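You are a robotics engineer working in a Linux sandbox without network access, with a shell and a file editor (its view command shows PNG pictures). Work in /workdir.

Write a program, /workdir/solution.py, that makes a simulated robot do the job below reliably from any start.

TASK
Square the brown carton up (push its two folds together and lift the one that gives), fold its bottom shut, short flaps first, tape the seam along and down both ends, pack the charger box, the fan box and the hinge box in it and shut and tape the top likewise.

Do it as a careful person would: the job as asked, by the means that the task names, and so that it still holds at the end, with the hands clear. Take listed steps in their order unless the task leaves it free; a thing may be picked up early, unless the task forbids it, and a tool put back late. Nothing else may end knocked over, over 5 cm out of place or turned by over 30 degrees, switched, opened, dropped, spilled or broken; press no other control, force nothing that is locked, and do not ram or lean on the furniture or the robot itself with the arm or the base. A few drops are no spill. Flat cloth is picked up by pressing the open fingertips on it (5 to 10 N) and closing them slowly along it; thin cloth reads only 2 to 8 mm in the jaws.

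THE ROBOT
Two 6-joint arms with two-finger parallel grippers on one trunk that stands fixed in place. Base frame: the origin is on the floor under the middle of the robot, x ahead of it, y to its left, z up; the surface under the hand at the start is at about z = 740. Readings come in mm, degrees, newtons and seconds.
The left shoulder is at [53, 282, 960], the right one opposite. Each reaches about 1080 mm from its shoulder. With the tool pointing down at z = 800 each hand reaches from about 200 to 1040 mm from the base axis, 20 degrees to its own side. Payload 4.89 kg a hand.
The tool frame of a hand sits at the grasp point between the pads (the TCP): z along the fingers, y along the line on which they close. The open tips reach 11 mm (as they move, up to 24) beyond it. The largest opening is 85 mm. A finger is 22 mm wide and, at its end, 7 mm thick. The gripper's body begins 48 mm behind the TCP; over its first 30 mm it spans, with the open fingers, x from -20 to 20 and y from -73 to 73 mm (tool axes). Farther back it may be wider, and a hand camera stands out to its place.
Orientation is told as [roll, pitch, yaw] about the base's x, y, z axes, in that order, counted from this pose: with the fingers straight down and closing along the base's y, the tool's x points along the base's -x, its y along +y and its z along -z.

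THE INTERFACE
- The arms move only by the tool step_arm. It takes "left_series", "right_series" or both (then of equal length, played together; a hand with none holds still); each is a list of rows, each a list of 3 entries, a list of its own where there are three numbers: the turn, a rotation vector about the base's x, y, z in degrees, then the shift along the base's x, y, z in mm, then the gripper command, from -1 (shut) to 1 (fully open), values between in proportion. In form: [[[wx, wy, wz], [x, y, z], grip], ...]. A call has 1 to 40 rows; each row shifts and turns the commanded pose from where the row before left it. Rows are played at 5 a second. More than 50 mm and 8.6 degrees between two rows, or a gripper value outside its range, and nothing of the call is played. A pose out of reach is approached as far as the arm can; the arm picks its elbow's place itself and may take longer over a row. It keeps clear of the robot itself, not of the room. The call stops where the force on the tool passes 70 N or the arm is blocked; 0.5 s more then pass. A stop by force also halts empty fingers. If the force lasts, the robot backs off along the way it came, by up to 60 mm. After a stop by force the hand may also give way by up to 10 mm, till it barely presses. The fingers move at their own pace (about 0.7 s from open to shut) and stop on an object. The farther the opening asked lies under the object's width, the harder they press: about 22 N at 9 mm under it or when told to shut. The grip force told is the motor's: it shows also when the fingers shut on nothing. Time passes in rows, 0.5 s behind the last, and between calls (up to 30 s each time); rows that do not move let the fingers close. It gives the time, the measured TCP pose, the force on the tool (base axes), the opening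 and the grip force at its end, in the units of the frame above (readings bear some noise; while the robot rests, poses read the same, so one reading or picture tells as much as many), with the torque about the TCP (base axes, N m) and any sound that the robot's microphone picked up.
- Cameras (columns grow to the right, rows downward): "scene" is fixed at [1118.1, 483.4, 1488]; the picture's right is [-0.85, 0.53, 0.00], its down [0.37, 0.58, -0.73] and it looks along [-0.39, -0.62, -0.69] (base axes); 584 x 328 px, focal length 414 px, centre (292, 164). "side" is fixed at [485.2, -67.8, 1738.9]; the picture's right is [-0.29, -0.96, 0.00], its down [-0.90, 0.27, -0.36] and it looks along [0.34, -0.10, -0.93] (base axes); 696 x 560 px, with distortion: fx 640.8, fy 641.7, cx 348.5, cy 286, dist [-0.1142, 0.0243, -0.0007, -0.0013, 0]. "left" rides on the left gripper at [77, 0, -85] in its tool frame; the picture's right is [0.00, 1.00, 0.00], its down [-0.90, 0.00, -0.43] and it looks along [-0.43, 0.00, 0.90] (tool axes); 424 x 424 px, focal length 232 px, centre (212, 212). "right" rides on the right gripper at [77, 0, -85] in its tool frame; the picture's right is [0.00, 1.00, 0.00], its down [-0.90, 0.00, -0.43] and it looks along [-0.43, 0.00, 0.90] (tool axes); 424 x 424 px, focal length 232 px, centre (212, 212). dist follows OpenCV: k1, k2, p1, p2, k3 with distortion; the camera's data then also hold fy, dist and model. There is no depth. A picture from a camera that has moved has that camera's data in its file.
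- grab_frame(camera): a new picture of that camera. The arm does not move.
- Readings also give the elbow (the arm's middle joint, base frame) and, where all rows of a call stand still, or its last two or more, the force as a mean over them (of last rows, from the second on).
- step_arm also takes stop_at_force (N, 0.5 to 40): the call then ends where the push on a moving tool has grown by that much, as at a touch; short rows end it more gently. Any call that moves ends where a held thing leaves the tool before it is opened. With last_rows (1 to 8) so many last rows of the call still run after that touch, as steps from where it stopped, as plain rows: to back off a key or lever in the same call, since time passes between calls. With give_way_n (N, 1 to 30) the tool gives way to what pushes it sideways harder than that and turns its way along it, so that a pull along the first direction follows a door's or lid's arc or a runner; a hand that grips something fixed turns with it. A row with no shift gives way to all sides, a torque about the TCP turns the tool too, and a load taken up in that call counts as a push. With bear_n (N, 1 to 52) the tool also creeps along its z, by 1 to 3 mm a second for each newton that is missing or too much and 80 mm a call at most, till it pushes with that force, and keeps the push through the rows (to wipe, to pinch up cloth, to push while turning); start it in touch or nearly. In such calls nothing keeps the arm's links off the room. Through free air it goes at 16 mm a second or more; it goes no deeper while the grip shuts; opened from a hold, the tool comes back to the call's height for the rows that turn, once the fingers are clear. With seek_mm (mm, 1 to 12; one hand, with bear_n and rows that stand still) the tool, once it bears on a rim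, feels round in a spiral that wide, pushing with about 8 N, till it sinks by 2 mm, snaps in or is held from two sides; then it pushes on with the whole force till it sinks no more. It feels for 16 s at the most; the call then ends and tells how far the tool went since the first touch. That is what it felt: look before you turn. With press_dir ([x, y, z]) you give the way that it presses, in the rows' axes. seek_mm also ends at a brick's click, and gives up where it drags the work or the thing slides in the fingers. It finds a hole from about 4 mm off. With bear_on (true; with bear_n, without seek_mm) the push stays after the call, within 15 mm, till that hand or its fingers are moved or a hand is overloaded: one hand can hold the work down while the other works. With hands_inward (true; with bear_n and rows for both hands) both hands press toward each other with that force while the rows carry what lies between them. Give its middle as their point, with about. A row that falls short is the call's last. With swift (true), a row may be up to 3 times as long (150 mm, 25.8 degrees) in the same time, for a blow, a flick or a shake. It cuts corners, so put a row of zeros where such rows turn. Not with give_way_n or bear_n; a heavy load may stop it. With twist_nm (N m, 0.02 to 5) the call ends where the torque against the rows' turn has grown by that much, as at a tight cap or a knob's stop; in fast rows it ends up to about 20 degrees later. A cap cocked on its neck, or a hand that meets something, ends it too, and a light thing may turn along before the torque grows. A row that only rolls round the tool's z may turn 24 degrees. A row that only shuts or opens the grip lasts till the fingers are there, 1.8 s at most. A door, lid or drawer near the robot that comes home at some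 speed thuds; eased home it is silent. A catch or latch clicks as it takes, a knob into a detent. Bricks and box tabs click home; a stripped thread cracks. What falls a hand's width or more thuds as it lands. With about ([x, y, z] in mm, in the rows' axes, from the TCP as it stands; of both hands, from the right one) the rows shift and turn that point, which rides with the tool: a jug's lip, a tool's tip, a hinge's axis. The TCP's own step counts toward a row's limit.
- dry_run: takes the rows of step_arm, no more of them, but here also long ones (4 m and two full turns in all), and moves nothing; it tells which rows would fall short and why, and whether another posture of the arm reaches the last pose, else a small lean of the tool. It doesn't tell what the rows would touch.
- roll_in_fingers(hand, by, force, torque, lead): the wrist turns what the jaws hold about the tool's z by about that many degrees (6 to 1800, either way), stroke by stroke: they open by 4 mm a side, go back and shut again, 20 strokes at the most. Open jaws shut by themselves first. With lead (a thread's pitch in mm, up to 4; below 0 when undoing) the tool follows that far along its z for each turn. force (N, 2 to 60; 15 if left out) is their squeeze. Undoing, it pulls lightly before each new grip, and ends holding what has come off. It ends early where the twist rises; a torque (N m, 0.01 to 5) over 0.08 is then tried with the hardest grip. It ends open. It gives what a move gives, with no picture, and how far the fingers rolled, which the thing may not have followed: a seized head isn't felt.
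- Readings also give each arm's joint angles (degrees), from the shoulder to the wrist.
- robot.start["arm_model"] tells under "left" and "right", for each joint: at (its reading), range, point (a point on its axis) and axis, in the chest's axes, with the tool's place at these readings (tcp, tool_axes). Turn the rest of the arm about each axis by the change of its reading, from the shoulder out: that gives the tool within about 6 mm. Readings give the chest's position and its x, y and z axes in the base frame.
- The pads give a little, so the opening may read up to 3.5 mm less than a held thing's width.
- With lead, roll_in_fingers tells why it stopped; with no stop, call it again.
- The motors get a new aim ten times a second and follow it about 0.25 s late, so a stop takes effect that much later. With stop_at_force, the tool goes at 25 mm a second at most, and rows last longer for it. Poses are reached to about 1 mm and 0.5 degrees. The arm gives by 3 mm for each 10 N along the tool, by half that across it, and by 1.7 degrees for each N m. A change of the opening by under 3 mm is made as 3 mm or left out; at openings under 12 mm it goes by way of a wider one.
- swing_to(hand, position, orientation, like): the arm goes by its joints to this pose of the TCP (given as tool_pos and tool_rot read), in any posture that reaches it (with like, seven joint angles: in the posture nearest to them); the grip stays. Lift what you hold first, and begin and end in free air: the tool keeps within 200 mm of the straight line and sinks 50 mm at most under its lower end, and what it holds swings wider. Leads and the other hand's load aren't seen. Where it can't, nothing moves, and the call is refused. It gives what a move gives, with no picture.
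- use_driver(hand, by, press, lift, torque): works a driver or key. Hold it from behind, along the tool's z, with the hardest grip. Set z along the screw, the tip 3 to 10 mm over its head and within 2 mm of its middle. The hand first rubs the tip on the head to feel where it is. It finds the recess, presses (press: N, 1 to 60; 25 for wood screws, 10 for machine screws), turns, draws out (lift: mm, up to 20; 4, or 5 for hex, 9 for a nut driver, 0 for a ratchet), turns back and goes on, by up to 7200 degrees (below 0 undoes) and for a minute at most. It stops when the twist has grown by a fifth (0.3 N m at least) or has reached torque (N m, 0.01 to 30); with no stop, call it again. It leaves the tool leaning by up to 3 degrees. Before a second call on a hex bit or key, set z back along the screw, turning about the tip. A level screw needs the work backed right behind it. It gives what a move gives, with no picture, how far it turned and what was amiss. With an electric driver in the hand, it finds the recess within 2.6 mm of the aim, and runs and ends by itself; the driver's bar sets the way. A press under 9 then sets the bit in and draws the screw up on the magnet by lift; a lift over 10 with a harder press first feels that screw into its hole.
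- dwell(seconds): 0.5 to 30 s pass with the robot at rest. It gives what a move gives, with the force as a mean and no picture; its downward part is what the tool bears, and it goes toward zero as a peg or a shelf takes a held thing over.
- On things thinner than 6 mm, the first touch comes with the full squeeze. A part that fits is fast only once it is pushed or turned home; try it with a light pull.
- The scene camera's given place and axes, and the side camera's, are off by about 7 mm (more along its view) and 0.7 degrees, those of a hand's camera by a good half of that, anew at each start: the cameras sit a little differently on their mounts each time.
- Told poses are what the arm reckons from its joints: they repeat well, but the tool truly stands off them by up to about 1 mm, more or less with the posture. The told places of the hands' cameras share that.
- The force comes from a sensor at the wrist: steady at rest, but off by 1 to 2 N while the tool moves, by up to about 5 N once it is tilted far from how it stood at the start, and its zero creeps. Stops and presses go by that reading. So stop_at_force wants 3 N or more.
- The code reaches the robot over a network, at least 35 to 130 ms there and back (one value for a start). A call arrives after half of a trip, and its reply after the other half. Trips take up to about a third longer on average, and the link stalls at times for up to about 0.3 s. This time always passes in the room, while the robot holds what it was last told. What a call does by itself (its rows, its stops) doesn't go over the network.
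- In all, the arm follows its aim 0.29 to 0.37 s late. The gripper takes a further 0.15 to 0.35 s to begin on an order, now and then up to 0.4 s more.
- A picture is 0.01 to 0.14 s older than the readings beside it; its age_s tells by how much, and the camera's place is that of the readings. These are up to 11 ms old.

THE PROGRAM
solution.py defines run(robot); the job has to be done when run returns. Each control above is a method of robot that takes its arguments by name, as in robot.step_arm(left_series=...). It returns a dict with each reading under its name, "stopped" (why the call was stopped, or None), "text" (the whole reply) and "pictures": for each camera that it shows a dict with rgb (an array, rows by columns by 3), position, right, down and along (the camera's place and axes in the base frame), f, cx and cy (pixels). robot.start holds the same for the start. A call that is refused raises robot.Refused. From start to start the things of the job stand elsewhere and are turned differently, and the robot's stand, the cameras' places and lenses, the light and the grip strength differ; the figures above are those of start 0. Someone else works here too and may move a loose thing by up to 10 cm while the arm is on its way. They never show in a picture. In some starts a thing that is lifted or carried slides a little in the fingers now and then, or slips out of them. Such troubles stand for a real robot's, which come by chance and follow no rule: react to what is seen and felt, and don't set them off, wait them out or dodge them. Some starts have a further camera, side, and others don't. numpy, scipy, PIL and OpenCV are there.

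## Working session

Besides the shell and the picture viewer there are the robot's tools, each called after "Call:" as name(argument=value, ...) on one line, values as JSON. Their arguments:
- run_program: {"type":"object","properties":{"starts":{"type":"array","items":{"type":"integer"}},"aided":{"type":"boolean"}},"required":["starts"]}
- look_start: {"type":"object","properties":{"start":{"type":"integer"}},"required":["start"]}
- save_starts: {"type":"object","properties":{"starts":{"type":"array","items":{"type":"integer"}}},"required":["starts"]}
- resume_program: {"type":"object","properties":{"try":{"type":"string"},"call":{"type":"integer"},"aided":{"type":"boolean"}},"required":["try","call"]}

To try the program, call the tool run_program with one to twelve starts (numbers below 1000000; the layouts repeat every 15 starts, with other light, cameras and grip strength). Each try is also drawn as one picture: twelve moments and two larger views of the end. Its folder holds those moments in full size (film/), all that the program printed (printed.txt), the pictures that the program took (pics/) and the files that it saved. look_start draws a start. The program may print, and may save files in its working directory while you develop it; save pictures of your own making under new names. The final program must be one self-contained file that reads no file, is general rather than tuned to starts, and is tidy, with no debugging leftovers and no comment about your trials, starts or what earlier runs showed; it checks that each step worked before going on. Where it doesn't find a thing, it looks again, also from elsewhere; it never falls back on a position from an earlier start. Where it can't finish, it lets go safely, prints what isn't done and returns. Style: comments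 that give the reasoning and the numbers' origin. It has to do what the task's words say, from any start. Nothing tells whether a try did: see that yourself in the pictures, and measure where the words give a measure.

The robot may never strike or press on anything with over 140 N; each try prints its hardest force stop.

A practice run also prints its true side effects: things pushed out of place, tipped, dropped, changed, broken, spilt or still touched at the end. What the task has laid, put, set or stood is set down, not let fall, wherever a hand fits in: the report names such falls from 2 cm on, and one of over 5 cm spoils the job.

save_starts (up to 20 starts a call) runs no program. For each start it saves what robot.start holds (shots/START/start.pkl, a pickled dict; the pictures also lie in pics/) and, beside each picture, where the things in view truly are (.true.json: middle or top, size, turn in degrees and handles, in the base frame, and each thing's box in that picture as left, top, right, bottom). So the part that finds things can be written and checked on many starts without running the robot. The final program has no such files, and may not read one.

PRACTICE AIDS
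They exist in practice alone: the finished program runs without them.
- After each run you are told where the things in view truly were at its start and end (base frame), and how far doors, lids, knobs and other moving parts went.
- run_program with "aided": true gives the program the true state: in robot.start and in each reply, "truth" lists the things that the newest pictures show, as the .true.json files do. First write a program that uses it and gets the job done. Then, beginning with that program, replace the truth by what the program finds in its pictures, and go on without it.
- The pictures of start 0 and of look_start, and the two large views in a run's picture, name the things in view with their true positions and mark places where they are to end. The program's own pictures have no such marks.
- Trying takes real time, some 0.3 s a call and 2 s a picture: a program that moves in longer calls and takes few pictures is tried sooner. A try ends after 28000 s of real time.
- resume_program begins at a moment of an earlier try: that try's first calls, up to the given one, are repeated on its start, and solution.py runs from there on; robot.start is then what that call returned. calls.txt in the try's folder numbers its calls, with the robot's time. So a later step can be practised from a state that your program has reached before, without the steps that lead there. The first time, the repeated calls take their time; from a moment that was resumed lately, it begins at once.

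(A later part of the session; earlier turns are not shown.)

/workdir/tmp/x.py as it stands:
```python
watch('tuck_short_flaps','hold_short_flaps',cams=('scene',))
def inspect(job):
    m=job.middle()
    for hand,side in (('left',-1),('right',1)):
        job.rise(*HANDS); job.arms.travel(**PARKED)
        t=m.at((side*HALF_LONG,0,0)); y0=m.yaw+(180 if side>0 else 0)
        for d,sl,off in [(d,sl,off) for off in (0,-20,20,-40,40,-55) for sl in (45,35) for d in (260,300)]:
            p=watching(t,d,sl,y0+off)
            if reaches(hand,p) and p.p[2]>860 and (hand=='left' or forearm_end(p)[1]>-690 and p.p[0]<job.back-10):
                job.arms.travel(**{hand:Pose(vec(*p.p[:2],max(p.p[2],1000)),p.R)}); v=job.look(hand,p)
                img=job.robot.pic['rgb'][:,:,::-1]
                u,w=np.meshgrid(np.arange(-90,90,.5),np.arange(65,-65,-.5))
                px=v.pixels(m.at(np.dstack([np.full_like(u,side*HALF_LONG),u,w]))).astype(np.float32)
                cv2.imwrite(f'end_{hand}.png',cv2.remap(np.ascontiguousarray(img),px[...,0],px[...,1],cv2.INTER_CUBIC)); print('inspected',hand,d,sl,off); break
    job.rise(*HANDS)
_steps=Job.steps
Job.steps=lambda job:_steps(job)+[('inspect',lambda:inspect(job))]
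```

```bash
cd /workdir; cat src/k_tape.py src/l_pack.py src/z_run.py; cat dev/build.py dev/hook.py
```

```text
STAGE = vec(650, -425, 1165)        # here the hand can swing the gun right round
GUN_LEVEL = Pose(STAGE, turn(Z, 10) @ gun_in_hand().R.T)
TAIL = 44.0                         # how far down the ends the roller goes: the tape then ends short of the other strip


def roller_push(normal):
    """The tape sticks from about 4.5 N on.  An end wall gets little more, so as not to tip the carton."""
    return 6.5 + 3.5 * normal[2]


def give(tool, point, force):
    """How far a point in tool axes gives to a force on it: 0.25 mm for each N and 1.7 degrees for each N m, as the task says."""
    lever = tool.R @ point
    return 0.25 * force + np.cross(np.radians(1.7) * np.cross(lever / 1000, force), lever)


class Taping(Folding):
    """Works the tape gun with the right hand while the left one holds the flaps down."""

    gun_place = None                # where the gun was taken from, till it is back there
    laid = False                    # whether the strip for the seam at hand has been laid

    def see_gun_in_hand(self):
        """The gun sinks between the pads till its handle meets the palm, so its pose is taken from its hub's outline."""
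        view = self.look('right')
        found, agreement = view.fit(view.likenesses('red')[0], lambda k: [(view.tool @ gun_in_hand(*k[:3])).at(HUB + k[3] * Y)],
                                    (44, 35, 2, 0), (2, 3, 2, 2))       # the last one takes up the camera's error in aim
        return gun_in_hand(*found[:3]) if agreement > 0.85 and 16 < self.arms.opening('right') < 27 else None

    def take_gun(self):
        arms = self.arms
        arms.gap['right'] = OPEN
        self.rise('right')
        self.gun = self.close_in('tape gun', GUN, self.gun, lambda gun: backed_off(on_handle(brought_round(gun, self.gun_yaw))))
        gun = brought_round(self.gun, self.gun_yaw)
        grasp = on_handle(gun)
        arms.move(right=grasp - 70 * grasp.R[:, 2], step=15)
        arms.approach(right=grasp)
        arms.grip(SHUT)
        if not arms.holding:
            raise Trouble('the fingers have missed the tape gun')
        self.gun_place, self.put_down = self.gun_place or gun, self.put_gun_back
        arms.move(right=grasp + 60 * Z, step=10)
        arms.move(right=[off_wall(grasp + 100 * Z), off_wall(grasp + 200 * Z)], step=30)
        arms.travel(right=GUN_LEVEL, step=30)

    def put_gun_back(self):
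        arms, place = self.arms, self.gun_place
        arms.travel(right=GUN_LEVEL)
        lying = (place + GUN_MIDDLE * Z) @ (self.see_gun_in_hand() or gun_in_hand()).inverse()
        arms.travel(right=off_wall(lying + 200 * Z), step=30)
        arms.move(right=[off_wall(lying + 100 * Z), lying + 30 * Z], step=30)
        arms.move(right=lying - 12 * Z, step=2, touch=4)
        arms.grip(65)
        arms.move(right=[arms.aim['right'] - 70 * lying.R[:, 2], backed_off(arms.aim['right'])], step=25)
        self.gun = self.find('tape gun', GUN, 'right', self.overviews(-560), self.look('right'))
        if np.linalg.norm(self.gun.p - place.p) > 25 or abs(wrap(self.gun.yaw - place.yaw)) > 8:
            raise Trouble('the tape gun is not back in its place')
        self.gun_place = None

    def lay_tape(self):
        """One strip: up the right end, along the seam and down the left end.  Tells whether it was heard to unroll on both ends."""
        arms, middle = self.arms, self.middle()
        rises, idle = (17, 60, 105), []
        for rise in rises:          # what the sensor reads with the gun in free air depends on its tilt
            arms.travel(right=Pose(STAGE, rolling(middle, gun_in_hand(), Z, rise).R))
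            arms.settle()
            idle.append(arms.force('right'))
        held, error, pulled = gun_in_hand(), 6 * X, []

        def look_at_gun():
            nonlocal held
            held = self.see_gun_in_hand()
            if held is None:
                raise Trouble('the tape gun is not well in the hand')

        def roll(*touches):
            poses = [rolling(middle, held, point + ROLLER_RADIUS * normal + error, rise) for point, normal, rise in touches]
            arms.move(right=[pose - give(pose, held.at(ROLLER), middle.R @ normal * roller_push(normal))
                             for pose, (_, normal, _) in zip(poses, touches)], step=8, swing=4, still=3)

        def press(point, normal, rise):
            """Rolls on to a point of the card, and corrects the carton's place till the roller presses as it should."""
            outward, wanted = middle.R @ normal, roller_push(normal)
            for _ in range(12):
                roll((point, normal, rise))
                force = arms.force('right') - [np.interp(rise, rises, part) for part in np.transpose(idle)]
                if not normal[2] and force[2] > 5:      # it rides on the edge, not on the end wall
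                    error[:] += 3 * normal
                elif 0.85 * wanted < force @ outward < wanted + 2:
                    return
                else:
                    error[:] += normal * np.clip((force @ outward - wanted) * give(arms.aim['right'], held.at(ROLLER), outward) @ outward, -4, 4)
            raise Trouble('the roller does not find the carton')

        def along_seam(*stations):
            """The gun may have slid in the fingers on the way, so at the last station it is looked at again."""
            for along, rise in stations:
                press(vec(along, 0, RIM), Z, rise)
            look_at_gun()
            press(vec(along, 0, RIM), Z, rise)

        def round_edge(side, angles, rises):
            roll(*[(vec(side * HALF_LONG, 0, RIM), tilted(side * X, Z, angle), rise) for angle, rise in zip(angles, rises)])

        def along_end(side, depths, rise):
            press(vec(side * HALF_LONG, 0, RIM - depths[0]), side * X, rise)
            arms.heard = ''
            for depth in depths[1:]:
                press(vec(side * HALF_LONG, 0, RIM - depth), side * X, rise)
            pulled.append('rip' in arms.heard)

        arms.travel(right=rolling(middle, held, vec(HALF_LONG + 32, 0, RIM + 70), 105))
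        look_at_gun()
        arms.move(right=[rolling(middle, held, vec(HALF_LONG + 28, 0, RIM + height), 105) for height in (50, -TAIL)], step=25)
        along_end(1, (TAIL, 28, 10), 105)
        round_edge(1, (0, 30, 60, 90), (105, 105, 100, 92))
        along_seam((103, 88), (80, 85), (55, 85))
        self.make_way()
        along_seam((55, 85), (10, 85), (-40, 70), (-100, 40))
        error[0] -= 9               # the left end is not felt yet, so the roller goes wide round its edge
        round_edge(-1, (90, 60, 30, 0), (33, 27, 21, 17))
        along_end(-1, (9, 26, TAIL), 17)
        # Drawn off, the strip parts at the blade.
        arms.move(right=[rolling(middle, held, vec(-150, 0, RIM - TAIL), 25), rolling(middle, held, vec(-220, 0, RIM - 30), 60)], step=15, swing=6)
        clear = rolling(middle, held, vec(-200, -130, RIM + 60), 75)
        arms.move(right=[clear, Pose(STAGE, clear.R)], step=35)
        return all(pulled)

    def make_way(self):
        """A third of the seam keeps the flaps down, so the left hand can go to the far one's crease."""
        arms, middle = self.arms, self.middle()
        aside = long_flap('left', middle, 90, 18)
        arms.shift(left=35 * Z)
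        arms.gap['left'] = SHUT
        arms.travel(left=aside + 35 * Z + 15 * middle.R[:, 1])
        arms.move(left=aside + 3 * Z, step=10)
        self.keep_pressing(aside)

    def seam_is_taped(self):
        """The tape is a much stronger orange than the card: it has about 0.5 less in log blue/green."""
        self.see_top()
        view = self.last_view
        seam, beside = (view.sample(view.chroma[..., 1], view.pixels(self.middle().at([(along, across, RIM) for along in range(-100, 101, 10)])))
                        for across in (0, 50))
        return np.mean(seam < np.median(beside) - 0.15) > 0.8

    def tape(self):
        if self.attempt and not self.laid:
            self.see_top()
            self.hold_down()
        self.take_gun()
        if not self.laid:
            self.laid = self.lay_tape()
            self.arms.shift(left=40 * Z + 15 * self.middle().R[:, 1])
            self.rise('left')
            self.arms.travel(left=PARKED['left'])
        self.put_gun_back()
        laid, self.laid = self.laid, False
        if not (laid and self.seam_is_taped()):
            raise Trouble('the tape has not taken')


OVER_FLAPS = TABLE + RIM + ON_FLAPS + 48    # height of the TCP at which a held box clears the open flaps by 15 mm


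class Packing(Taping):
    """Stacks the boxes in the middle of the carton: only there does the gripper, 143 mm wide, fit in."""

    def grasp_for(self, box, size):
        """The right hand on a box, with its camera turned away from the carton; None if that is out of reach."""
        def room(grasp):
            around = grasp.at([(x, y, 0) for x, y in ((100, 18), (100, -18), (-60, 0), (20, 74), (20, -74), (-20, 74), (-20, -74))])
            return clearance(around, self.carton, (-HALF_LONG, -HALF_WIDE), (HALF_LONG, HALF_WIDE))

        grasps = [grasp for grasp in (on_box(box, size, side) for side in (1, -1))
                  if reaches('right', grasp, self.over(grasp)) and room(grasp) > 8]
        return min(grasps, key=lambda grasp: abs(joints_for('right', grasp)[5]), default=None)

    @staticmethod
    def over(pose, height=OVER_FLAPS):
        return Pose(vec(*pose.p[:2], height), pose.R)

    def crossing(self, name, goal):
        """The other boxes that this one would run into on its straight way to the goal."""
        box, half = self.boxes[name], BOX_SIZE[name][:2] / 2
        return [other for other, pose in self.boxes.items() if other != name and
                min(clearance(outline_points(pose, -BOX_SIZE[other][:2] / 2, BOX_SIZE[other][:2] / 2), Pose(point, box.R), -half, half)
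                    for point in np.linspace(box.p, goal.p, 20)[2:]) < 4]

    def drag_near(self, name, inmost=False):
        """Draws a box along the row into the right hand's reach, under a fingertip of the left one."""
        arms, box, size = self.arms, self.boxes[name], BOX_SIZE[name]
        goals = [Pose.level(x, self.row + aside, box.yaw) for aside in (-15, 5, -35) for x in np.arange(820, self.edge + 65, -10)]
        goals = [goal for goal in goals if self.grasp_for(goal, size) and self.grasp_for(goal + (20 * X + 15 * Y), size)]
        if not goals:
            raise Trouble(f'there is no place to take the {name} from')
        goal = min(goals, key=lambda goal: 1000 * len(self.crossing(name, goal)) + goal.p[0] * (1 if inmost else -1))
        for other in [] if inmost else self.crossing(name, goal):
            return self.drag_near(other, inmost=True)
        fingers = [dragging(box.at((0, 0, size[2])) - back * unit(box.p * (1, 1, 0) - (60, 420, 0))) for back in (0, 8, 16)]
        finger = next((pose for pose in fingers if reaches('left', pose, pose + 25 * Z)), fingers[-1])
        arms.gap['left'] = SHUT
        self.rise(*HANDS)
        arms.travel(left=finger + (150 * Z - 100 * finger.R[:, 2]), right=PARKED['right'])
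        arms.move(left=finger + (45 * Z - 25 * finger.R[:, 2]), step=30)
        if not arms.move(left=finger + 9 * Z, touch=8) and arms.move(left=finger - 7 * Z, step=2, touch=4):
            arms.shift(left=goal.p - box.p - Z, step=10, bear_n=5, press_dir=[0, 0, -1])
        arms.shift(left=40 * Z - 30 * finger.R[:, 2])
        self.rise('left')
        self.find_box(name)

    def opening_for(self, name, grasp):
        """As wide as the other boxes leave room for, up to 13 mm a side; None under 5 mm."""
        others = [outline_points(pose, -BOX_SIZE[other][:2] / 2, BOX_SIZE[other][:2] / 2) for other, pose in self.boxes.items() if other != name]
        for gap in BOX_SIZE[name][1] + vec(26, 18, 10):
            if all(clearance(points, grasp, (-11, -gap / 2 - 9), (11, gap / 2 + 9)) > 2 for points in others):
                return gap
        return None

    def take_box(self, name):
        """Ends with the box in the right hand, above the height of the flaps."""
        arms, size = self.arms, BOX_SIZE[name]
        for _ in range(2 * TRIES):
            expected = self.boxes[name]
            grasp = self.grasp_for(expected, size)
            if grasp is None or self.opening_for(name, grasp) is None:
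                self.drag_near(name)
                continue
            arms.gap['right'] = self.opening_for(name, grasp)
            self.rise(*HANDS)
            view = self.look('right', self.over(grasp), left=PARKED['left'] + 100 * Y)
            self.boxes[name], agreement = fit_on_bench(view, box_shape(name, size), expected)
            if agreement < SURE[BOX_COLOUR[name]]:
                self.arms.travel(right=PARKED['right'])
                self.find_box(name)
                continue
            if np.linalg.norm(self.boxes[name].p - expected.p) > 15 or abs(wrap(self.boxes[name].yaw - expected.yaw)) > 15:
                continue
            grasp = min((on_box(self.boxes[name], size, side) for side in (1, -1)), key=lambda pose: -pose.R[:, 0] @ grasp.R[:, 0])
            arms.move(right=[self.over(grasp), grasp + (size[2] + 15) * Z])
            if not arms.move(right=grasp, step=5, touch=8):
                arms.grip(size[1] - 6)
                if abs(arms.opening('right') - size[1]) < 4.5:
                    arms.holding, self.put_down = True, lambda: self.set_box_down(grasp, size)
                    arms.move(right=[grasp + 30 * Z, self.over(grasp)], step=20)
                    return
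                arms.grip(size[1] + 10)
            arms.move(right=self.over(grasp))
        raise Trouble(f'the {name} cannot be taken')

    def set_box_down(self, place, size):
        """Lets go of the held box if it touches down where it should; tells whether it did."""
        arms = self.arms
        arms.travel(right=self.over(place), step=35)
        down = not arms.move(right=place + 14 * Z, step=5, touch=9) and arms.move(right=place - 8 * Z, step=2, touch=4)
        if down:
            arms.grip(size[1] + 10)
        arms.move(right=self.over(arms.aim['right']), step=12)
        return down

    def put_in(self, name):
        """Sets the held box on the stack, in the carton as it is seen just then."""
        size = BOX_SIZE[name]
        held = on_box(Pose(np.zeros(3), np.eye(3)), size).inverse().at(cuboid(size * (-0.58, -0.58, 0), size * (0.58, 0.58, 1.1)))

        def place(side):            # 8 mm off the middle, since the camera stands 98 mm out
            return on_box(self.carton + self.carton.R @ vec(-8 * side, 0, self.filled), size, side)

        side = min((1, -1), key=lambda side: abs(joints_for('right', place(side))[5]) if reaches('right', place(side)) else 999)
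        for _ in range(TRIES):
            view = self.look('right', self.over(place(side), 1120) - 35 * side * self.carton.R[:, 0])
            carton, _, agreement = self.carton_in(view.without(view.tool.at(held)), PACKING)
            moved, self.carton = np.linalg.norm(carton.p - self.carton.p), carton
            if agreement > SURE['brown'] and moved < 20 and self.set_box_down(place(side), size):
                self.stack = self.filled + size[2]
                return
        raise Trouble(f'the {name} does not go in')

    def is_packed(self, name):
        """Whether the box is seen on top of the stack.  In the carton's shade, white is told as what is not brown."""
        self.see_carton(PACKING)
        view, shape = self.last_view, box_shape(name, BOX_SIZE[name])
        likenesses = [-view.likenesses('brown')[0]] if shape.colour == 'white' else None
        box, agreement = fit_on_bench(view, shape, self.carton + self.filled * Z, likenesses)
        return agreement > 0.55 and np.all(np.abs(self.carton.local(box.p)[:2]) < (65, 50))

    def pack(self, name):
        if not (self.attempt and self.is_packed(name)):
            self.find_box(name)
            self.take_box(name)
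            self.put_in(name)
            if not self.is_packed(name):
                raise Trouble(f'the {name} is not to be seen in the carton')
        self.filled += BOX_SIZE[name][2]
        del self.boxes[name]

    def bring_back_to_work(self):
        if self.attempt:
            self.see_carton(PACKING)
        self.bring_to_work(8)


class Job(Packing):
    def steps(self):
        """The steps in their order.  Each can be begun again, with a fresh look, wherever it has failed."""
        return [('finding the things', self.survey), ('squaring the carton up', self.square_up),
                ('standing it bottom up', self.stand_bottom_up), ('folding the bottom', self.fold),
                ('taping the bottom', self.tape), ('turning the carton over', self.turn_over),
                *((f'packing the {name}', functools.partial(self.pack, name)) for name in BOX_SIZE),
                ('moving the packed carton', self.bring_back_to_work), ('folding the top', self.fold), ('taping the top', self.tape)]

    def let_go(self):
        """Takes both hands off the work, back along their fingers and up, and puts down what is held."""
        arms = self.arms

        def lift_load():            # first, while the left hand may still keep the carton in place
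            if arms.holding:
                arms.move(right=off_wall(arms.aim['right'] + Z * max(0, HIGH + 120 - arms.aim['right'].p[2])), step=25)

        def back_off():
            back = {hand: arms.aim[hand] - 100 * arms.aim[hand].R[:, 2] for hand in HANDS if arms.aim[hand].p[2] < HIGH - 5}
            if 'right' in back:
                back['right'] = off_wall(back['right'])
            arms.gap['left'] = max(arms.gap['left'], 20)        # shut fingers may have a flap between them
            if back:
                arms.move(**back, step=25)

        for move in (lift_load, back_off, lambda: self.rise(*HANDS), lambda: arms.travel(left=PARKED['left']),
                     lambda: arms.holding and self.put_down(), lambda: self.rise('right')):
            with contextlib.suppress(Trouble, self.robot.Refused):
                move()

    def do(self, name, step):
        for self.attempt in range(TRIES + 1):
            try:
                step()
                return True
            except (Trouble, self.robot.Refused) as trouble:
                print(f'Trouble in {name}: {trouble}.')
                self.let_go()
        return False


def run(robot):
    job = Job(robot)
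    steps = job.steps()
    while steps and job.do(*steps[0]):
        del steps[0]
    print('Not done: ' + ', '.join(name for name, _ in steps) + '.' if steps else 'The carton is packed, shut and taped.')
#!/usr/bin/env python3
"""build.py [--state runs/X/state_N.pkl] [--last N] [--trace] [--final] [extra.py]"""
import sys,glob,base64,re,pickle,py_compile
a=sys.argv[1:]; opt=lambda k,d=None:a[a.index(k)+1] if k in a else d
s=''.join(open(f).read() for f in sorted(glob.glob('/workdir/src/*.py')))
if '--final' not in a:
    s+=open('/workdir/dev/hook.py').read(); st=opt('--state')
    s+=f"STATE={base64.b64encode(open(st,'rb').read()) if st else None!r}\nFIRST={int(opt('--first',(re.findall(r'state_([0-9]+)',st) or [0])[0])) if st else 0}\nLAST={opt('--last',99)}\nTRACE={'--trace' in a}\n"
    if st: print('resume at call',pickle.load(open(st,'rb'))['n'])
    for f in a:
        if f.endswith('.py'): s+=open(f).read()
open('/workdir/solution.py','w').write(s); py_compile.compile('/workdir/solution.py',doraise=True); print('built',s.count('\n'),'lines')


# ======== development harness (not part of the final program)
import sys, pickle, base64, json, os, traceback, builtins
np.set_printoptions(precision=1, suppress=True, linewidth=200)
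LOG=open('log.txt','w')
def print(*a,**k):
    builtins.print(*a,file=LOG); LOG.flush()
def say(*a): print(*a); builtins.print(*a)
LOOSE=('charger box','fan box','hinge box','red tape gun')
class Tap:
    def __init__(s, robot, n0): s.r=robot; s.all={}; s.n=n0; s.truth={}; s.t=robot.start.get('t',0); s.start=robot.start; s.Refused=robot.Refused; s.last={}; s.take(robot.start)
    def take(s,o):
        s.truth={t['name']:t for t in o.get('truth') or []}; s.all.update(s.truth)
        for n in LOOSE:
            t=s.truth.get(n)
            if t:
                v=vec(*t['centre'],t['yaw'],t.get('tilt',0))
                if n in s.last and np.abs(v-s.last[n]).max()>5: print(f'   #{s.n} MOVED {n} {s.last[n]} > {v}')
                s.last[n]=v
    def __getattr__(s, name):
        f=getattr(s.r,name)
        def call(**k):
            s.n+=1; o=f(**k); s.t=o.get('t',s.t)
            if name=='grab_frame': s.take(o); s.pic=o['pictures'][k['camera']]
            for l in o.get('text','').split('\n'):
                if l and not l.startswith(('t:','left_','right_','chest','stops so','left joints','right joints','stopped','truth','taken')) and len(l)<250 and (TRACE or set(l.replace(',',' ').split())-{'heard:','rip'}): print(f'   #{s.n} >>',l)
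            if o.get('stopped') and 'as was asked' not in o['stopped']: print(f'   #{s.n} STOP',o['stopped'][:110])
            if name=='step_arm':
                who=[f.name for f in traceback.extract_stack()[::-1][1:8] if f.name not in('move','travel','shift','approach','clasp_move','g','look')][0]
                f=sys._getframe()
                while f and f.f_code.co_name!='press': f=f.f_back
                if f: L=f.f_locals; who=f"press {L['point'][0]:.0f},{L['point'][2]-RIM:.0f} e{L['error'][::2]} f{(vec(*o['right_ft_force'])-[np.interp(L['rise'],L['rises'],q) for q in np.transpose(L['idle'])])@L['middle'].R}"
                builtins.print(f"#{s.n} t{s.t:.0f} {who}",*[f"{h[0]}{vec(*o[h+'_tool_pos'])} F{vec(*o[h+'_ft_force'])} g{o[h+'_finger_gap']:.0f}" for h in HANDS if h+'_series' in k],'T' if o['stopped'] else '',*re.findall('heard: (.*)',o['text']),file=TR); TR.flush()
            return o
        return call
TR=open('trace.txt','w')
def P(p): return 'None' if p is None else f'({p.p[0]:.0f},{p.p[1]:.0f},{p.yaw:.1f})'
def peek(job,tag='',cams=('scene',)):
    r=job.robot; T={}
    for c in cams:
        try: r.grab_frame(camera=c); T.update(r.truth)
        except r.Refused: pass
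    print(f'  <{tag}> #{r.n} t{r.t:.0f}',carton_state(T))
    return T
def carton_state(T):
    s=''; t=T.get('brown carton')
    if t: s+=f"c{t['centre']} yaw{t['yaw']} tilt{t['tilt']} "
    for n,t in sorted(T.items()):
        if n.startswith('brown carton ') and 'now' in t: s+=''.join(w[0] if w!='back' else 'k' for w in n.split()[2:])+f"={t['now']:.0f} "
    return s
def spy(name,show):
    f=globals()[name]
    def g(*a,**k):
        out=f(*a,**k); s=show(a,out)
        if s: print(f'   #{ROBOT.n} {name}',s)
        return out
    globals()[name]=g
def truth_middle():
    T=ROBOT.truth; f,k=T.get('brown carton'),T.get('brown carton back wall')
    return f"true {(vec(*f['centre'])+vec(*k['centre']))/2} yaw {f['yaw']} k{k.get('now')}" if f and k else f"true front {f['centre']} {f['yaw']}" if f else ''
spy('search_bench',lambda a,o:f'{a[1].colour} {P(o[0])} q{o[1]:.2f}')
spy('fit_on_bench',lambda a,o:traceback.extract_stack()[-3].name!='<genexpr>' and f'{a[1].colour} {P(o[0])} q{o[1]:.2f}')
spy('fit_carton',lambda a,o:f'{"SL"[not a[1][0]]}{a[1][1][0]:d}{a[1][1][1]:d}{"a"*a[1][2]} {P(o[0])} skew{o[1]:.1f} q{o[2]:.2f} {truth_middle()}')
_fit=View.fit
def _f(v,*a):
    o=_fit(v,*a)
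    if traceback.extract_stack()[-2].name.endswith('in_hand'): print(f'   #{ROBOT.n} in hand',o[0],round(o[1],2))
    return o
View.fit=_f
def save(job,name):
    d={k:v for k,v in job.__dict__.items() if k not in('robot','arms','last_view') and not callable(v)}
    def plain(v):
        if isinstance(v,Pose): return ('Pose',v.p,v.R)
        if isinstance(v,Stance): return ('Stance',*v)
        return {k:plain(x) for k,x in v.items()} if isinstance(v,dict) else v
    pickle.dump(plain(dict(job=d,gap=job.arms.gap,aim=job.arms.aim,holding=job.arms.holding,n=job.robot.n)),open(f'state_{name}.pkl','wb'))
    print(f'== {name} #{job.robot.n} t{job.robot.t:.0f} carton {P(job.carton)}')
def restore(job,d):
    def rich(v):
        if isinstance(v,tuple) and isinstance(v[0],str): return globals()[v[0]](*v[1:])
        return {k:rich(x) for k,x in v.items()} if isinstance(v,dict) else v
    d=rich(d); job.__dict__.update(d['job']); job.arms.gap=d['gap']; job.arms.aim=d['aim']; job.robot.n=d['n']; job.arms.holding=d.get('holding',False)
def run(robot):
    global ROBOT
    ROBOT=Tap(robot,0); job=Job(ROBOT); steps=job.steps(); first=0
    if STATE: restore(job,pickle.loads(base64.b64decode(STATE))); first=FIRST
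    def loud(name,step):
        def g():
            try: step()
            except (Trouble,robot.Refused) as e:
                say(f'!! {name}: {str(e)[:70]} #{ROBOT.n}','<'.join(f.name for f in traceback.extract_tb(e.__traceback__)[::-1][:3])); peek(job,'trouble',('scene','side')); raise
        return g
    if 'experiment' in globals(): return experiment(job)
    for i,(what,step) in list(enumerate(steps))[first:LAST]:
        if not job.do(what,loud(what,step)): return say('FAILED',what)
        save(job,str(i+1))
    say('DONE')
def watch(*names,cams=('scene',),before=False):
    for n in names:
        def mk(f,n=n):
            def g(job,*a,**k):
                if before: peek(job,'pre '+n,cams)
                o=f(job,*a,**k); peek(job,n,cams); return o
            return g
        setattr(Job,n,mk(getattr(Job,n)))
def guntruth(job,tag):
    T=peek(job,tag,('scene','side','left','right')); t=T.get('red tape gun'); a=job.arms.pose('right')
    if t:
        hd=a.local(vec(*t['handles'][0])); u=a.local(vec(*t['centre']))-hd; psi=np.degrees(np.arctan2(u[0],u[2])); L=tilted(Z,X,psi)
        print('  gun true',vec(psi,-hd@L,-hd@np.cross(L,-Y)),'y',round(hd[1],1),u,job.arms.opening('right'))
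```

```bash
cd /workdir; python3 dev/build.py tmp/x.py; rm -rf tmp/src_050; cp -r src tmp/src_050
```

```text
built 1729 lines
```

Call:
run_program(starts=[30,31,32,33,35,36,37,38,39,40,41,42], aided=true)

```text
start 30: the program crashed; ended at 0 s after 0 calls; force stops 0; side effects: none; picture: runs/050_start30/film.png
truly, at the start (base frame, mm): brown carton middle [795.0, -165.0, 742.0], turned -90.0 degrees; charger box middle [682.0, 46.0, 758.0], turned 109.0 degrees; brown carton inside top [750.0, -165.0, 818.0], turned -90.0 degrees; fan box middle [1026.0, 4.0, 752.0], turned 82.0 degrees; hinge box middle [956.0, 53.0, 753.0], turned -87.0 degrees; brown carton back bottom flap middle [706.0, -315.0, 751.0], turned to 0.0 degrees (shut 90.0, open 0.0); brown carton back wall middle [795.0, -315.0, 751.0], turned to 178.0 degrees (shut 90.0, open 0.0); brown carton front bottom flap middle [706.0, -165.0, 742.0], turned to 0.0 degrees (shut 90.0, open 0.0); brown carton left bottom flap middle [710.0, -130.0, 748.0], turned to 0.0 degrees (shut 90.0, open 0.0); green plug middle [836.0, 160.0, 746.0], turned 1.0 degrees; brown carton back top flap middle [884.0, -315.0, 751.0], turned to 0.0 degrees (shut 90.0, open 0.0); brown carton left wall middle [795.0, -130.0, 748.0], turned to 2.0 degrees (shut 90.0, open 0.0); white plug middle [866.0, 184.0, 746.0], turned 1.0 degrees; red tape gun middle [809.0, -573.0, 769.0], turned 5.0 degrees; red plug middle [894.0, 152.0, 747.0], turned 179.0 degrees; brown carton front top flap middle [884.0, -165.0, 742.0], turned to 0.0 degrees (shut 90.0, open 0.0)
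truly, at the end (base frame, mm): brown carton middle [795.0, -165.0, 742.0], turned -90.0 degrees; charger box middle [682.0, 46.0, 758.0], turned 109.0 degrees; brown carton inside top [750.0, -165.0, 818.0], turned -90.0 degrees; fan box middle [1026.0, 4.0, 752.0], turned 82.0 degrees; hinge box middle [956.0, 53.0, 753.0], turned -87.0 degrees; brown carton back bottom flap middle [706.0, -315.0, 751.0], turned to 0.0 degrees (shut 90.0, open 0.0); brown carton back wall middle [795.0, -315.0, 751.0], turned to 178.0 degrees (shut 90.0, open 0.0); brown carton front bottom flap middle [706.0, -165.0, 742.0], turned to 0.0 degrees (shut 90.0, open 0.0); brown carton left bottom flap middle [710.0, -130.0, 748.0], turned to 0.0 degrees (shut 90.0, open 0.0); green plug middle [836.0, 160.0, 746.0], turned 1.0 degrees; brown carton back top flap middle [884.0, -315.0, 751.0], turned to 0.0 degrees (shut 90.0, open 0.0); brown carton left wall middle [795.0, -130.0, 748.0], turned to 2.0 degrees (shut 90.0, open 0.0); white plug middle [866.0, 184.0, 746.0], turned 1.0 degrees; red tape gun middle [809.0, -573.0, 769.0], turned 5.0 degrees; red plug middle [894.0, 152.0, 747.0], turned 179.0 degrees; brown carton front top flap middle [884.0, -165.0, 742.0], turned to 0.0 degrees (shut 90.0, open 0.0)
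truly, parts that move: brown carton back bottom flap turns from 90 (shut) to 0 (open) degrees: 0 at the start, 0 to 0 on the way, 0 at the end; brown carton back wall turns from 90 (shut) to 0 (open) degrees: 178 at the start, 178 to 178 on the way, 178 at the end; brown carton front bottom flap turns from 90 (shut) to 0 (open) degrees: 0 at the start, 0 to 0 on the way, 0 at the end; brown carton left bottom flap turns from 90 (shut) to 0 (open) degrees: 0 at the start, 0 to 0 on the way, 0 at the end; brown carton back top flap turns from 90 (shut) to 0 (open) degrees: 0 at the start, 0 to 0 on the way, 0 at the end; brown carton left wall turns from 90 (shut) to 0 (open) degrees: 2 at the start, 2 to 2 on the way, 2 at the end; brown carton front top flap turns from 90 (shut) to 0 (open) degrees: 0 at the start, 0 to 0 on the way, 0 at the end
Traceback (most recent call last):
  File "solution.py", line 1693, in run
    if not job.do(what,loud(what,step)): return say('FAILED',what)
           ~~~~~~^^^^^^^^^^^^^^^^^^^^^^
  File "solution.py", line 1584, in do
    step()
    ~~~~^^
  File "solution.py", line 1687, in g
    try: step()
         ~~~~^^
  File "solution.py", line 811, in survey
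    self.arms.settle(*HANDS)
    ~~~~~~~~~~~~~~~~^^^^^^^^
  File "solution.py", line 221, in settle
    self.note(self.robot.dwell(seconds=0.5))
              ~~~~~~~~~~~~~~~~^^^^^^^^^^^^^
  File "solution.py", line 1621, in call
    s.n+=1; o=f(**k); s.t=o.get('t',s.t)
              ^
UnboundLocalError: cannot access local variable 'f' where it is not associated with a value

start 31: the program crashed; ended at 0 s after 0 calls; force stops 0; side effects: none; picture: runs/050_start31/film.png
truly, at the start (base frame, mm): brown carton middle [761.0, -295.0, 742.0], turned -61.0 degrees; charger box middle [675.0, -76.0, 758.0], turned 147.0 degrees; brown carton inside top [722.0, -317.0, 818.0], turned -61.0 degrees; fan box middle [847.0, -52.0, 752.0], turned 57.0 degrees; hinge box middle [996.0, -64.0, 753.0], turned 143.0 degrees; green plug middle [836.0, 60.0, 746.0], turned 1.0 degrees; brown carton left bottom flap middle [670.0, -306.0, 748.0], turned to 0.0 degrees (shut 90.0, open 0.0); brown carton front bottom flap middle [684.0, -338.0, 742.0], turned to 0.0 degrees (shut 90.0, open 0.0); white plug middle [866.0, 84.0, 746.0], turned 1.0 degrees; red plug middle [894.0, 52.0, 747.0], turned 179.0 degrees; brown carton left wall middle [744.0, -264.0, 748.0], turned to 2.0 degrees (shut 90.0, open 0.0); brown carton back bottom flap middle [757.0, -469.0, 751.0], turned to 0.0 degrees (shut 90.0, open 0.0); yellow plug middle [926.0, 84.0, 746.0], turned 1.0 degrees; brown carton left top flap middle [818.0, -223.0, 748.0], turned to 0.0 degrees (shut 90.0, open 0.0); blue plug middle [956.0, 52.0, 747.0], turned 1.0 degrees; brown carton front top flap middle [839.0, -252.0, 742.0], turned to 0.0 degrees (shut 90.0, open 0.0)
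truly, at the end (base frame, mm): brown carton middle [761.0, -295.0, 742.0], turned -61.0 degrees; charger box middle [675.0, -76.0, 758.0], turned 147.0 degrees; brown carton inside top [722.0, -317.0, 818.0], turned -61.0 degrees; fan box middle [847.0, -52.0, 752.0], turned 57.0 degrees; hinge box middle [996.0, -64.0, 753.0], turned 143.0 degrees; green plug middle [836.0, 60.0, 746.0], turned 1.0 degrees; brown carton left bottom flap middle [670.0, -306.0, 748.0], turned to 0.0 degrees (shut 90.0, open 0.0); brown carton front bottom flap middle [684.0, -338.0, 742.0], turned to 0.0 degrees (shut 90.0, open 0.0); white plug middle [866.0, 84.0, 746.0], turned 1.0 degrees; red plug middle [894.0, 52.0, 747.0], turned 179.0 degrees; brown carton left wall middle [744.0, -264.0, 748.0], turned to 2.0 degrees (shut 90.0, open 0.0); brown carton back bottom flap middle [757.0, -469.0, 751.0], turned to 0.0 degrees (shut 90.0, open 0.0); yellow plug middle [926.0, 84.0, 746.0], turned 1.0 degrees; brown carton left top flap middle [818.0, -223.0, 748.0], turned to 0.0 degrees (shut 90.0, open 0.0); blue plug middle [956.0, 52.0, 747.0], turned 1.0 degrees; brown carton front top flap middle [839.0, -252.0, 742.0], turned to 0.0 degrees (shut 90.0, open 0.0)
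truly, parts that move: brown carton left bottom flap turns from 90 (shut) to 0 (open) degrees: 0 at the start, 0 to 0 on the way, 0 at the end; brown carton front bottom flap turns from 90 (shut) to 0 (open) degrees: 0 at the start, 0 to 0 on the way, 0 at the end; brown carton left wall turns from 90 (shut) to 0 (open) degrees: 2 at the start, 2 to 2 on the way, 2 at the end; brown carton back bottom flap turns from 90 (shut) to 0 (open) degrees: 0 at the start, 0 to 0 on the way, 0 at the end; brown carton left top flap turns from 90 (shut) to 0 (open) degrees: 0 at the start, 0 to 0 on the way, 0 at the end; brown carton front top flap turns from 90 (shut) to 0 (open) degrees: 0 at the start, 0 to 0 on the way, 0 at the end
Traceback (most recent call last):
  File "solution.py", line 1693, in run
    if not job.do(what,loud(what,step)): return say('FAILED',what)
           ~~~~~~^^^^^^^^^^^^^^^^^^^^^^
  File "solution.py", line 1584, in do
    step()
    ~~~~^^
  File "solution.py", line 1687, in g
    try: step()
         ~~~~^^
  File "solution.py", line 811, in survey
    self.arms.settle(*HANDS)
    ~~~~~~~~~~~~~~~~^^^^^^^^
  File "solution.py", line 221, in settle
    self.note(self.robot.dwell(seconds=0.5))
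              ~~~~~~~~~~~~~~~~^^^^^^^^^^^^^
  File "solution.py", line 1621, in call
    s.n+=1; o=f(**k); s.t=o.get('t',s.t)
              ^
UnboundLocalError: cannot access local variable 'f' where it is not associated with a value

start 32: the program crashed; ended at 0 s after 0 calls; force stops 0; side effects: none; picture: runs/050_start32/film.png
truly, at the start (base frame, mm): brown carton middle [795.0, -165.0, 742.0], turned -90.0 degrees; charger box middle [680.0, 5.0, 758.0], turned -7.0 degrees; brown carton inside top [750.0, -165.0, 818.0], turned -90.0 degrees; fan box middle [820.0, 25.0, 752.0], turned 0.0 degrees; hinge box middle [942.0, 69.0, 753.0], turned 162.0 degrees; brown carton back bottom flap middle [706.0, -315.0, 751.0], turned to 0.0 degrees (shut 90.0, open 0.0); brown carton front bottom flap middle [706.0, -165.0, 742.0], turned to 0.0 degrees (shut 90.0, open 0.0); brown carton back wall middle [795.0, -315.0, 751.0], turned to 178.0 degrees (shut 90.0, open 0.0); brown carton left bottom flap middle [710.0, -130.0, 748.0], turned to 0.0 degrees (shut 90.0, open 0.0); brown carton left wall middle [795.0, -130.0, 748.0], turned to 2.0 degrees (shut 90.0, open 0.0); brown carton back top flap middle [884.0, -315.0, 751.0], turned to 0.0 degrees (shut 90.0, open 0.0); green plug middle [836.0, 160.0, 746.0], turned 1.0 degrees; brown carton front top flap middle [884.0, -165.0, 742.0], turned to 0.0 degrees (shut 90.0, open 0.0); brown carton left top flap middle [880.0, -130.0, 748.0], turned to 0.0 degrees (shut 90.0, open 0.0); white plug middle [866.0, 184.0, 746.0], turned 1.0 degrees; red tape gun middle [809.0, -573.0, 769.0], turned 5.0 degrees
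truly, at the end (base frame, mm): brown carton middle [795.0, -165.0, 742.0], turned -90.0 degrees; charger box middle [680.0, 5.0, 758.0], turned -7.0 degrees; brown carton inside top [750.0, -165.0, 818.0], turned -90.0 degrees; fan box middle [820.0, 25.0, 752.0], turned 0.0 degrees; hinge box middle [942.0, 69.0, 753.0], turned 162.0 degrees; brown carton back bottom flap middle [706.0, -315.0, 751.0], turned to 0.0 degrees (shut 90.0, open 0.0); brown carton front bottom flap middle [706.0, -165.0, 742.0], turned to 0.0 degrees (shut 90.0, open 0.0); brown carton back wall middle [795.0, -315.0, 751.0], turned to 178.0 degrees (shut 90.0, open 0.0); brown carton left bottom flap middle [710.0, -130.0, 748.0], turned to 0.0 degrees (shut 90.0, open 0.0); brown carton left wall middle [795.0, -130.0, 748.0], turned to 2.0 degrees (shut 90.0, open 0.0); brown carton back top flap middle [884.0, -315.0, 751.0], turned to 0.0 degrees (shut 90.0, open 0.0); green plug middle [836.0, 160.0, 746.0], turned 1.0 degrees; brown carton front top flap middle [884.0, -165.0, 742.0], turned to 0.0 degrees (shut 90.0, open 0.0); brown carton left top flap middle [880.0, -130.0, 748.0], turned to 0.0 degrees (shut 90.0, open 0.0); white plug middle [866.0, 184.0, 746.0], turned 1.0 degrees; red tape gun middle [809.0, -573.0, 769.0], turned 5.0 degrees
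truly, parts that move: brown carton back bottom flap turns from 90 (shut) to 0 (open) degrees: 0 at the start, 0 to 0 on the way, 0 at the end; brown carton front bottom flap turns from 90 (shut) to 0 (open) degrees: 0 at the start, 0 to 0 on the way, 0 at the end; brown carton back wall turns from 90 (shut) to 0 (open) degrees: 178 at the start, 178 to 178 on the way, 178 at the end; brown carton left bottom flap turns from 90 (shut) to 0 (open) degrees: 0 at the start, 0 to 0 on the way, 0 at the end; brown carton left wall turns from 90 (shut) to 0 (open) degrees: 2 at the start, 2 to 2 on the way, 2 at the end; brown carton back top flap turns from 90 (shut) to 0 (open) degrees: 0 at the start, 0 to 0 on the way, 0 at the end; brown carton front top flap turns from 90 (shut) to 0 (open) degrees: 0 at the start, 0 to 0 on the way, 0 at the end; brown carton left top flap turns from 90 (shut) to 0 (open) degrees: 0 at the start, 0 to 0 on the way, 0 at the end
Traceback (most recent call last):
  File "solution.py", line 1693, in run
    if not job.do(what,loud(what,step)): return say('FAILED',what)
           ~~~~~~^^^^^^^^^^^^^^^^^^^^^^
  File "solution.py", line 1584, in do
    step()
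    ~~~~^^
  File "solution.py", line 1687, in g
    try: step()
         ~~~~^^
  File "solution.py", line 811, in survey
    self.arms.settle(*HANDS)
    ~~~~~~~~~~~~~~~~^^^^^^^^
  File "solution.py", line 221, in settle
    self.note(self.robot.dwell(seconds=0.5))
              ~~~~~~~~~~~~~~~~^^^^^^^^^^^^^
  File "solution.py", line 1621, in call
    s.n+=1; o=f(**k); s.t=o.get('t',s.t)
              ^
UnboundLocalError: cannot access local variable 'f' where it is not associated with a value

start 33: the program crashed; ended at 0 s after 0 calls; force stops 0; side effects: none; picture: runs/050_start33/film.png
truly, at the start (base frame, mm): charger box middle [686.0, 28.0, 758.0], turned -158.0 degrees; brown carton inside top [767.0, -159.0, 818.0], turned -115.0 degrees; fan box middle [855.0, 14.0, 752.0], turned -34.0 degrees; hinge box middle [1001.0, 53.0, 753.0], turned 27.0 degrees; brown carton back bottom flap middle [665.0, -277.0, 751.0], turned to 0.0 degrees (shut 90.0, open 0.0); brown carton right bottom flap middle [654.0, -310.0, 744.0], turned to -0.0 degrees (shut 90.0, open 0.0); brown carton back wall middle [745.0, -314.0, 751.0], turned to 178.0 degrees (shut 90.0, open 0.0); brown carton right wall middle [731.0, -346.0, 744.0], turned to 2.0 degrees (shut 90.0, open 0.0); brown carton front bottom flap middle [727.0, -141.0, 742.0], turned to 0.0 degrees (shut 90.0, open 0.0); brown carton left bottom flap middle [745.0, -110.0, 748.0], turned to 0.0 degrees (shut 90.0, open 0.0); brown carton back top flap middle [826.0, -351.0, 751.0], turned to 0.0 degrees (shut 90.0, open 0.0); brown carton right top flap middle [808.0, -381.0, 744.0], turned to -0.0 degrees (shut 90.0, open 0.0); brown carton left wall middle [822.0, -146.0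, 748.0], turned to 2.0 degrees (shut 90.0, open 0.0); green plug middle [836.0, 160.0, 746.0], turned 1.0 degrees; brown carton front top flap middle [889.0, -215.0, 742.0], turned to 0.0 degrees (shut 90.0, open 0.0); white plug middle [866.0, 184.0, 746.0], turned 1.0 degrees
truly, at the end (base frame, mm): charger box middle [686.0, 28.0, 758.0], turned -158.0 degrees; brown carton inside top [767.0, -159.0, 818.0], turned -115.0 degrees; fan box middle [855.0, 14.0, 752.0], turned -34.0 degrees; hinge box middle [1001.0, 53.0, 753.0], turned 27.0 degrees; brown carton back bottom flap middle [665.0, -277.0, 751.0], turned to 0.0 degrees (shut 90.0, open 0.0); brown carton right bottom flap middle [654.0, -310.0, 744.0], turned to -0.0 degrees (shut 90.0, open 0.0); brown carton back wall middle [745.0, -314.0, 751.0], turned to 178.0 degrees (shut 90.0, open 0.0); brown carton right wall middle [731.0, -346.0, 744.0], turned to 2.0 degrees (shut 90.0, open 0.0); brown carton front bottom flap middle [727.0, -141.0, 742.0], turned to 0.0 degrees (shut 90.0, open 0.0); brown carton left bottom flap middle [745.0, -110.0, 748.0], turned to 0.0 degrees (shut 90.0, open 0.0); brown carton back top flap middle [826.0, -351.0, 751.0], turned to 0.0 degrees (shut 90.0, open 0.0); brown carton right top flap middle [808.0, -381.0, 744.0], turned to -0.0 degrees (shut 90.0, open 0.0); brown carton left wall middle [822.0, -146.0, 748.0], turned to 2.0 degrees (shut 90.0, open 0.0); green plug middle [836.0, 160.0, 746.0], turned 1.0 degrees; brown carton front top flap middle [889.0, -215.0, 742.0], turned to 0.0 degrees (shut 90.0, open 0.0); white plug middle [866.0, 184.0, 746.0], turned 1.0 degrees
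truly, parts that move: brown carton back bottom flap turns from 90 (shut) to 0 (open) degrees: 0 at the start, 0 to 0 on the way, 0 at the end; brown carton right bottom flap turns from 90 (shut) to 0 (open) degrees: -0 at the start, -0 to -0 on the way, -0 at the end; brown carton back wall turns from 90 (shut) to 0 (open) degrees: 178 at the start, 178 to 178 on the way, 178 at the end; brown carton right wall turns from 90 (shut) to 0 (open) degrees: 2 at the start, 2 to 2 on the way, 2 at the end; brown carton front bottom flap turns from 90 (shut) to 0 (open) degrees: 0 at the start, 0 to 0 on the way, 0 at the end; brown carton left bottom flap turns from 90 (shut) to 0 (open) degrees: 0 at the start, 0 to 0 on the way, 0 at the end; brown carton back top flap turns from 90 (shut) to 0 (open) degrees: 0 at the start, 0 to 0 on the way, 0 at the end; brown carton right top flap turns from 90 (shut) to 0 (open) degrees: -0 at the start, -0 to -0 on the way, -0 at the end
Traceback (most recent call last):
  File "solution.py", line 1693, in run
    if not job.do(what,loud(what,step)): return say('FAILED',what)
           ~~~~~~^^^^^^^^^^^^^^^^^^^^^^
  File "solution.py", line 1584, in do
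    step()
    ~~~~^^
  File "solution.py", line 1687, in g
    try: step()
         ~~~~^^
  File "solution.py", line 811, in survey
    self.arms.settle(*HANDS)
    ~~~~~~~~~~~~~~~~^^^^^^^^
  File "solution.py", line 221, in settle
    self.note(self.robot.dwell(seconds=0.5))
              ~~~~~~~~~~~~~~~~^^^^^^^^^^^^^
  File "solution.py", line 1621, in call
    s.n+=1; o=f(**k); s.t=o.get('t',s.t)
              ^
UnboundLocalError: cannot access local variable 'f' where it is not associated with a value

start 35: the program crashed; ended at 0 s after 0 calls; force stops 0; side effects: none; picture: runs/050_start35/film.png
truly, at the start (base frame, mm): brown carton middle [845.0, -215.0, 742.0], turned -90.0 degrees; charger box middle [740.0, 2.0, 758.0], turned 54.0 degrees; brown carton inside top [800.0, -215.0, 818.0], turned -90.0 degrees; fan box middle [870.0, 20.0, 752.0], turned 148.0 degrees; hinge box middle [1015.0, -59.0, 753.0], turned 2.0 degrees; brown carton back bottom flap middle [756.0, -365.0, 751.0], turned to 0.0 degrees (shut 90.0, open 0.0); brown carton back wall middle [845.0, -365.0, 751.0], turned to 178.0 degrees (shut 90.0, open 0.0); brown carton front bottom flap middle [756.0, -215.0, 742.0], turned to 0.0 degrees (shut 90.0, open 0.0); brown carton left bottom flap middle [760.0, -180.0, 748.0], turned to 0.0 degrees (shut 90.0, open 0.0); brown carton back top flap middle [934.0, -365.0, 751.0], turned to 0.0 degrees (shut 90.0, open 0.0); brown carton left wall middle [845.0, -180.0, 748.0], turned to 2.0 degrees (shut 90.0, open 0.0); red tape gun middle [859.0, -623.0, 769.0], turned 5.0 degrees; green plug middle [886.0, 110.0, 746.0], turned 1.0 degrees; white plug middle [916.0, 134.0, 746.0], turned 1.0 degrees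; brown carton front top flap middle [934.0, -215.0, 742.0], turned to 0.0 degrees (shut 90.0, open 0.0)
truly, at the end (base frame, mm): brown carton middle [845.0, -215.0, 742.0], turned -90.0 degrees; charger box middle [740.0, 2.0, 758.0], turned 54.0 degrees; brown carton inside top [800.0, -215.0, 818.0], turned -90.0 degrees; fan box middle [870.0, 20.0, 752.0], turned 148.0 degrees; hinge box middle [1015.0, -59.0, 753.0], turned 2.0 degrees; brown carton back bottom flap middle [756.0, -365.0, 751.0], turned to 0.0 degrees (shut 90.0, open 0.0); brown carton back wall middle [845.0, -365.0, 751.0], turned to 178.0 degrees (shut 90.0, open 0.0); brown carton front bottom flap middle [756.0, -215.0, 742.0], turned to 0.0 degrees (shut 90.0, open 0.0); brown carton left bottom flap middle [760.0, -180.0, 748.0], turned to 0.0 degrees (shut 90.0, open 0.0); brown carton back top flap middle [934.0, -365.0, 751.0], turned to 0.0 degrees (shut 90.0, open 0.0); brown carton left wall middle [845.0, -180.0, 748.0], turned to 2.0 degrees (shut 90.0, open 0.0); red tape gun middle [859.0, -623.0, 769.0], turned 5.0 degrees; green plug middle [886.0, 110.0, 746.0], turned 1.0 degrees; white plug middle [916.0, 134.0, 746.0], turned 1.0 degrees; brown carton front top flap middle [934.0, -215.0, 742.0], turned to 0.0 degrees (shut 90.0, open 0.0)
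truly, parts that move: brown carton back bottom flap turns from 90 (shut) to 0 (open) degrees: 0 at the start, 0 to 0 on the way, 0 at the end; brown carton back wall turns from 90 (shut) to 0 (open) degrees: 178 at the start, 178 to 178 on the way, 178 at the end; brown carton front bottom flap turns from 90 (shut) to 0 (open) degrees: 0 at the start, 0 to 0 on the way, 0 at the end; brown carton left bottom flap turns from 90 (shut) to 0 (open) degrees: 0 at the start, 0 to 0 on the way, 0 at the end; brown carton back top flap turns from 90 (shut) to 0 (open) degrees: 0 at the start, 0 to 0 on the way, 0 at the end; brown carton left wall turns from 90 (shut) to 0 (open) degrees: 2 at the start, 2 to 2 on the way, 2 at the end; brown carton front top flap turns from 90 (shut) to 0 (open) degrees: 0 at the start, 0 to 0 on the way, 0 at the end
Traceback (most recent call last):
  File "solution.py", line 1693, in run
    if not job.do(what,loud(what,step)): return say('FAILED',what)
           ~~~~~~^^^^^^^^^^^^^^^^^^^^^^
  File "solution.py", line 1584, in do
    step()
    ~~~~^^
  File "solution.py", line 1687, in g
    try: step()
         ~~~~^^
  File "solution.py", line 811, in survey
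    self.arms.settle(*HANDS)
    ~~~~~~~~~~~~~~~~^^^^^^^^
  File "solution.py", line 221, in settle
    self.note(self.robot.dwell(seconds=0.5))
              ~~~~~~~~~~~~~~~~^^^^^^^^^^^^^
  File "solution.py", line 1621, in call
    s.n+=1; o=f(**k); s.t=o.get('t',s.t)
              ^
UnboundLocalError: cannot access local variable 'f' where it is not associated with a value

start 36: the program crashed; ended at 0 s after 0 calls; force stops 0; side effects: none; picture: runs/050_start36/film.png
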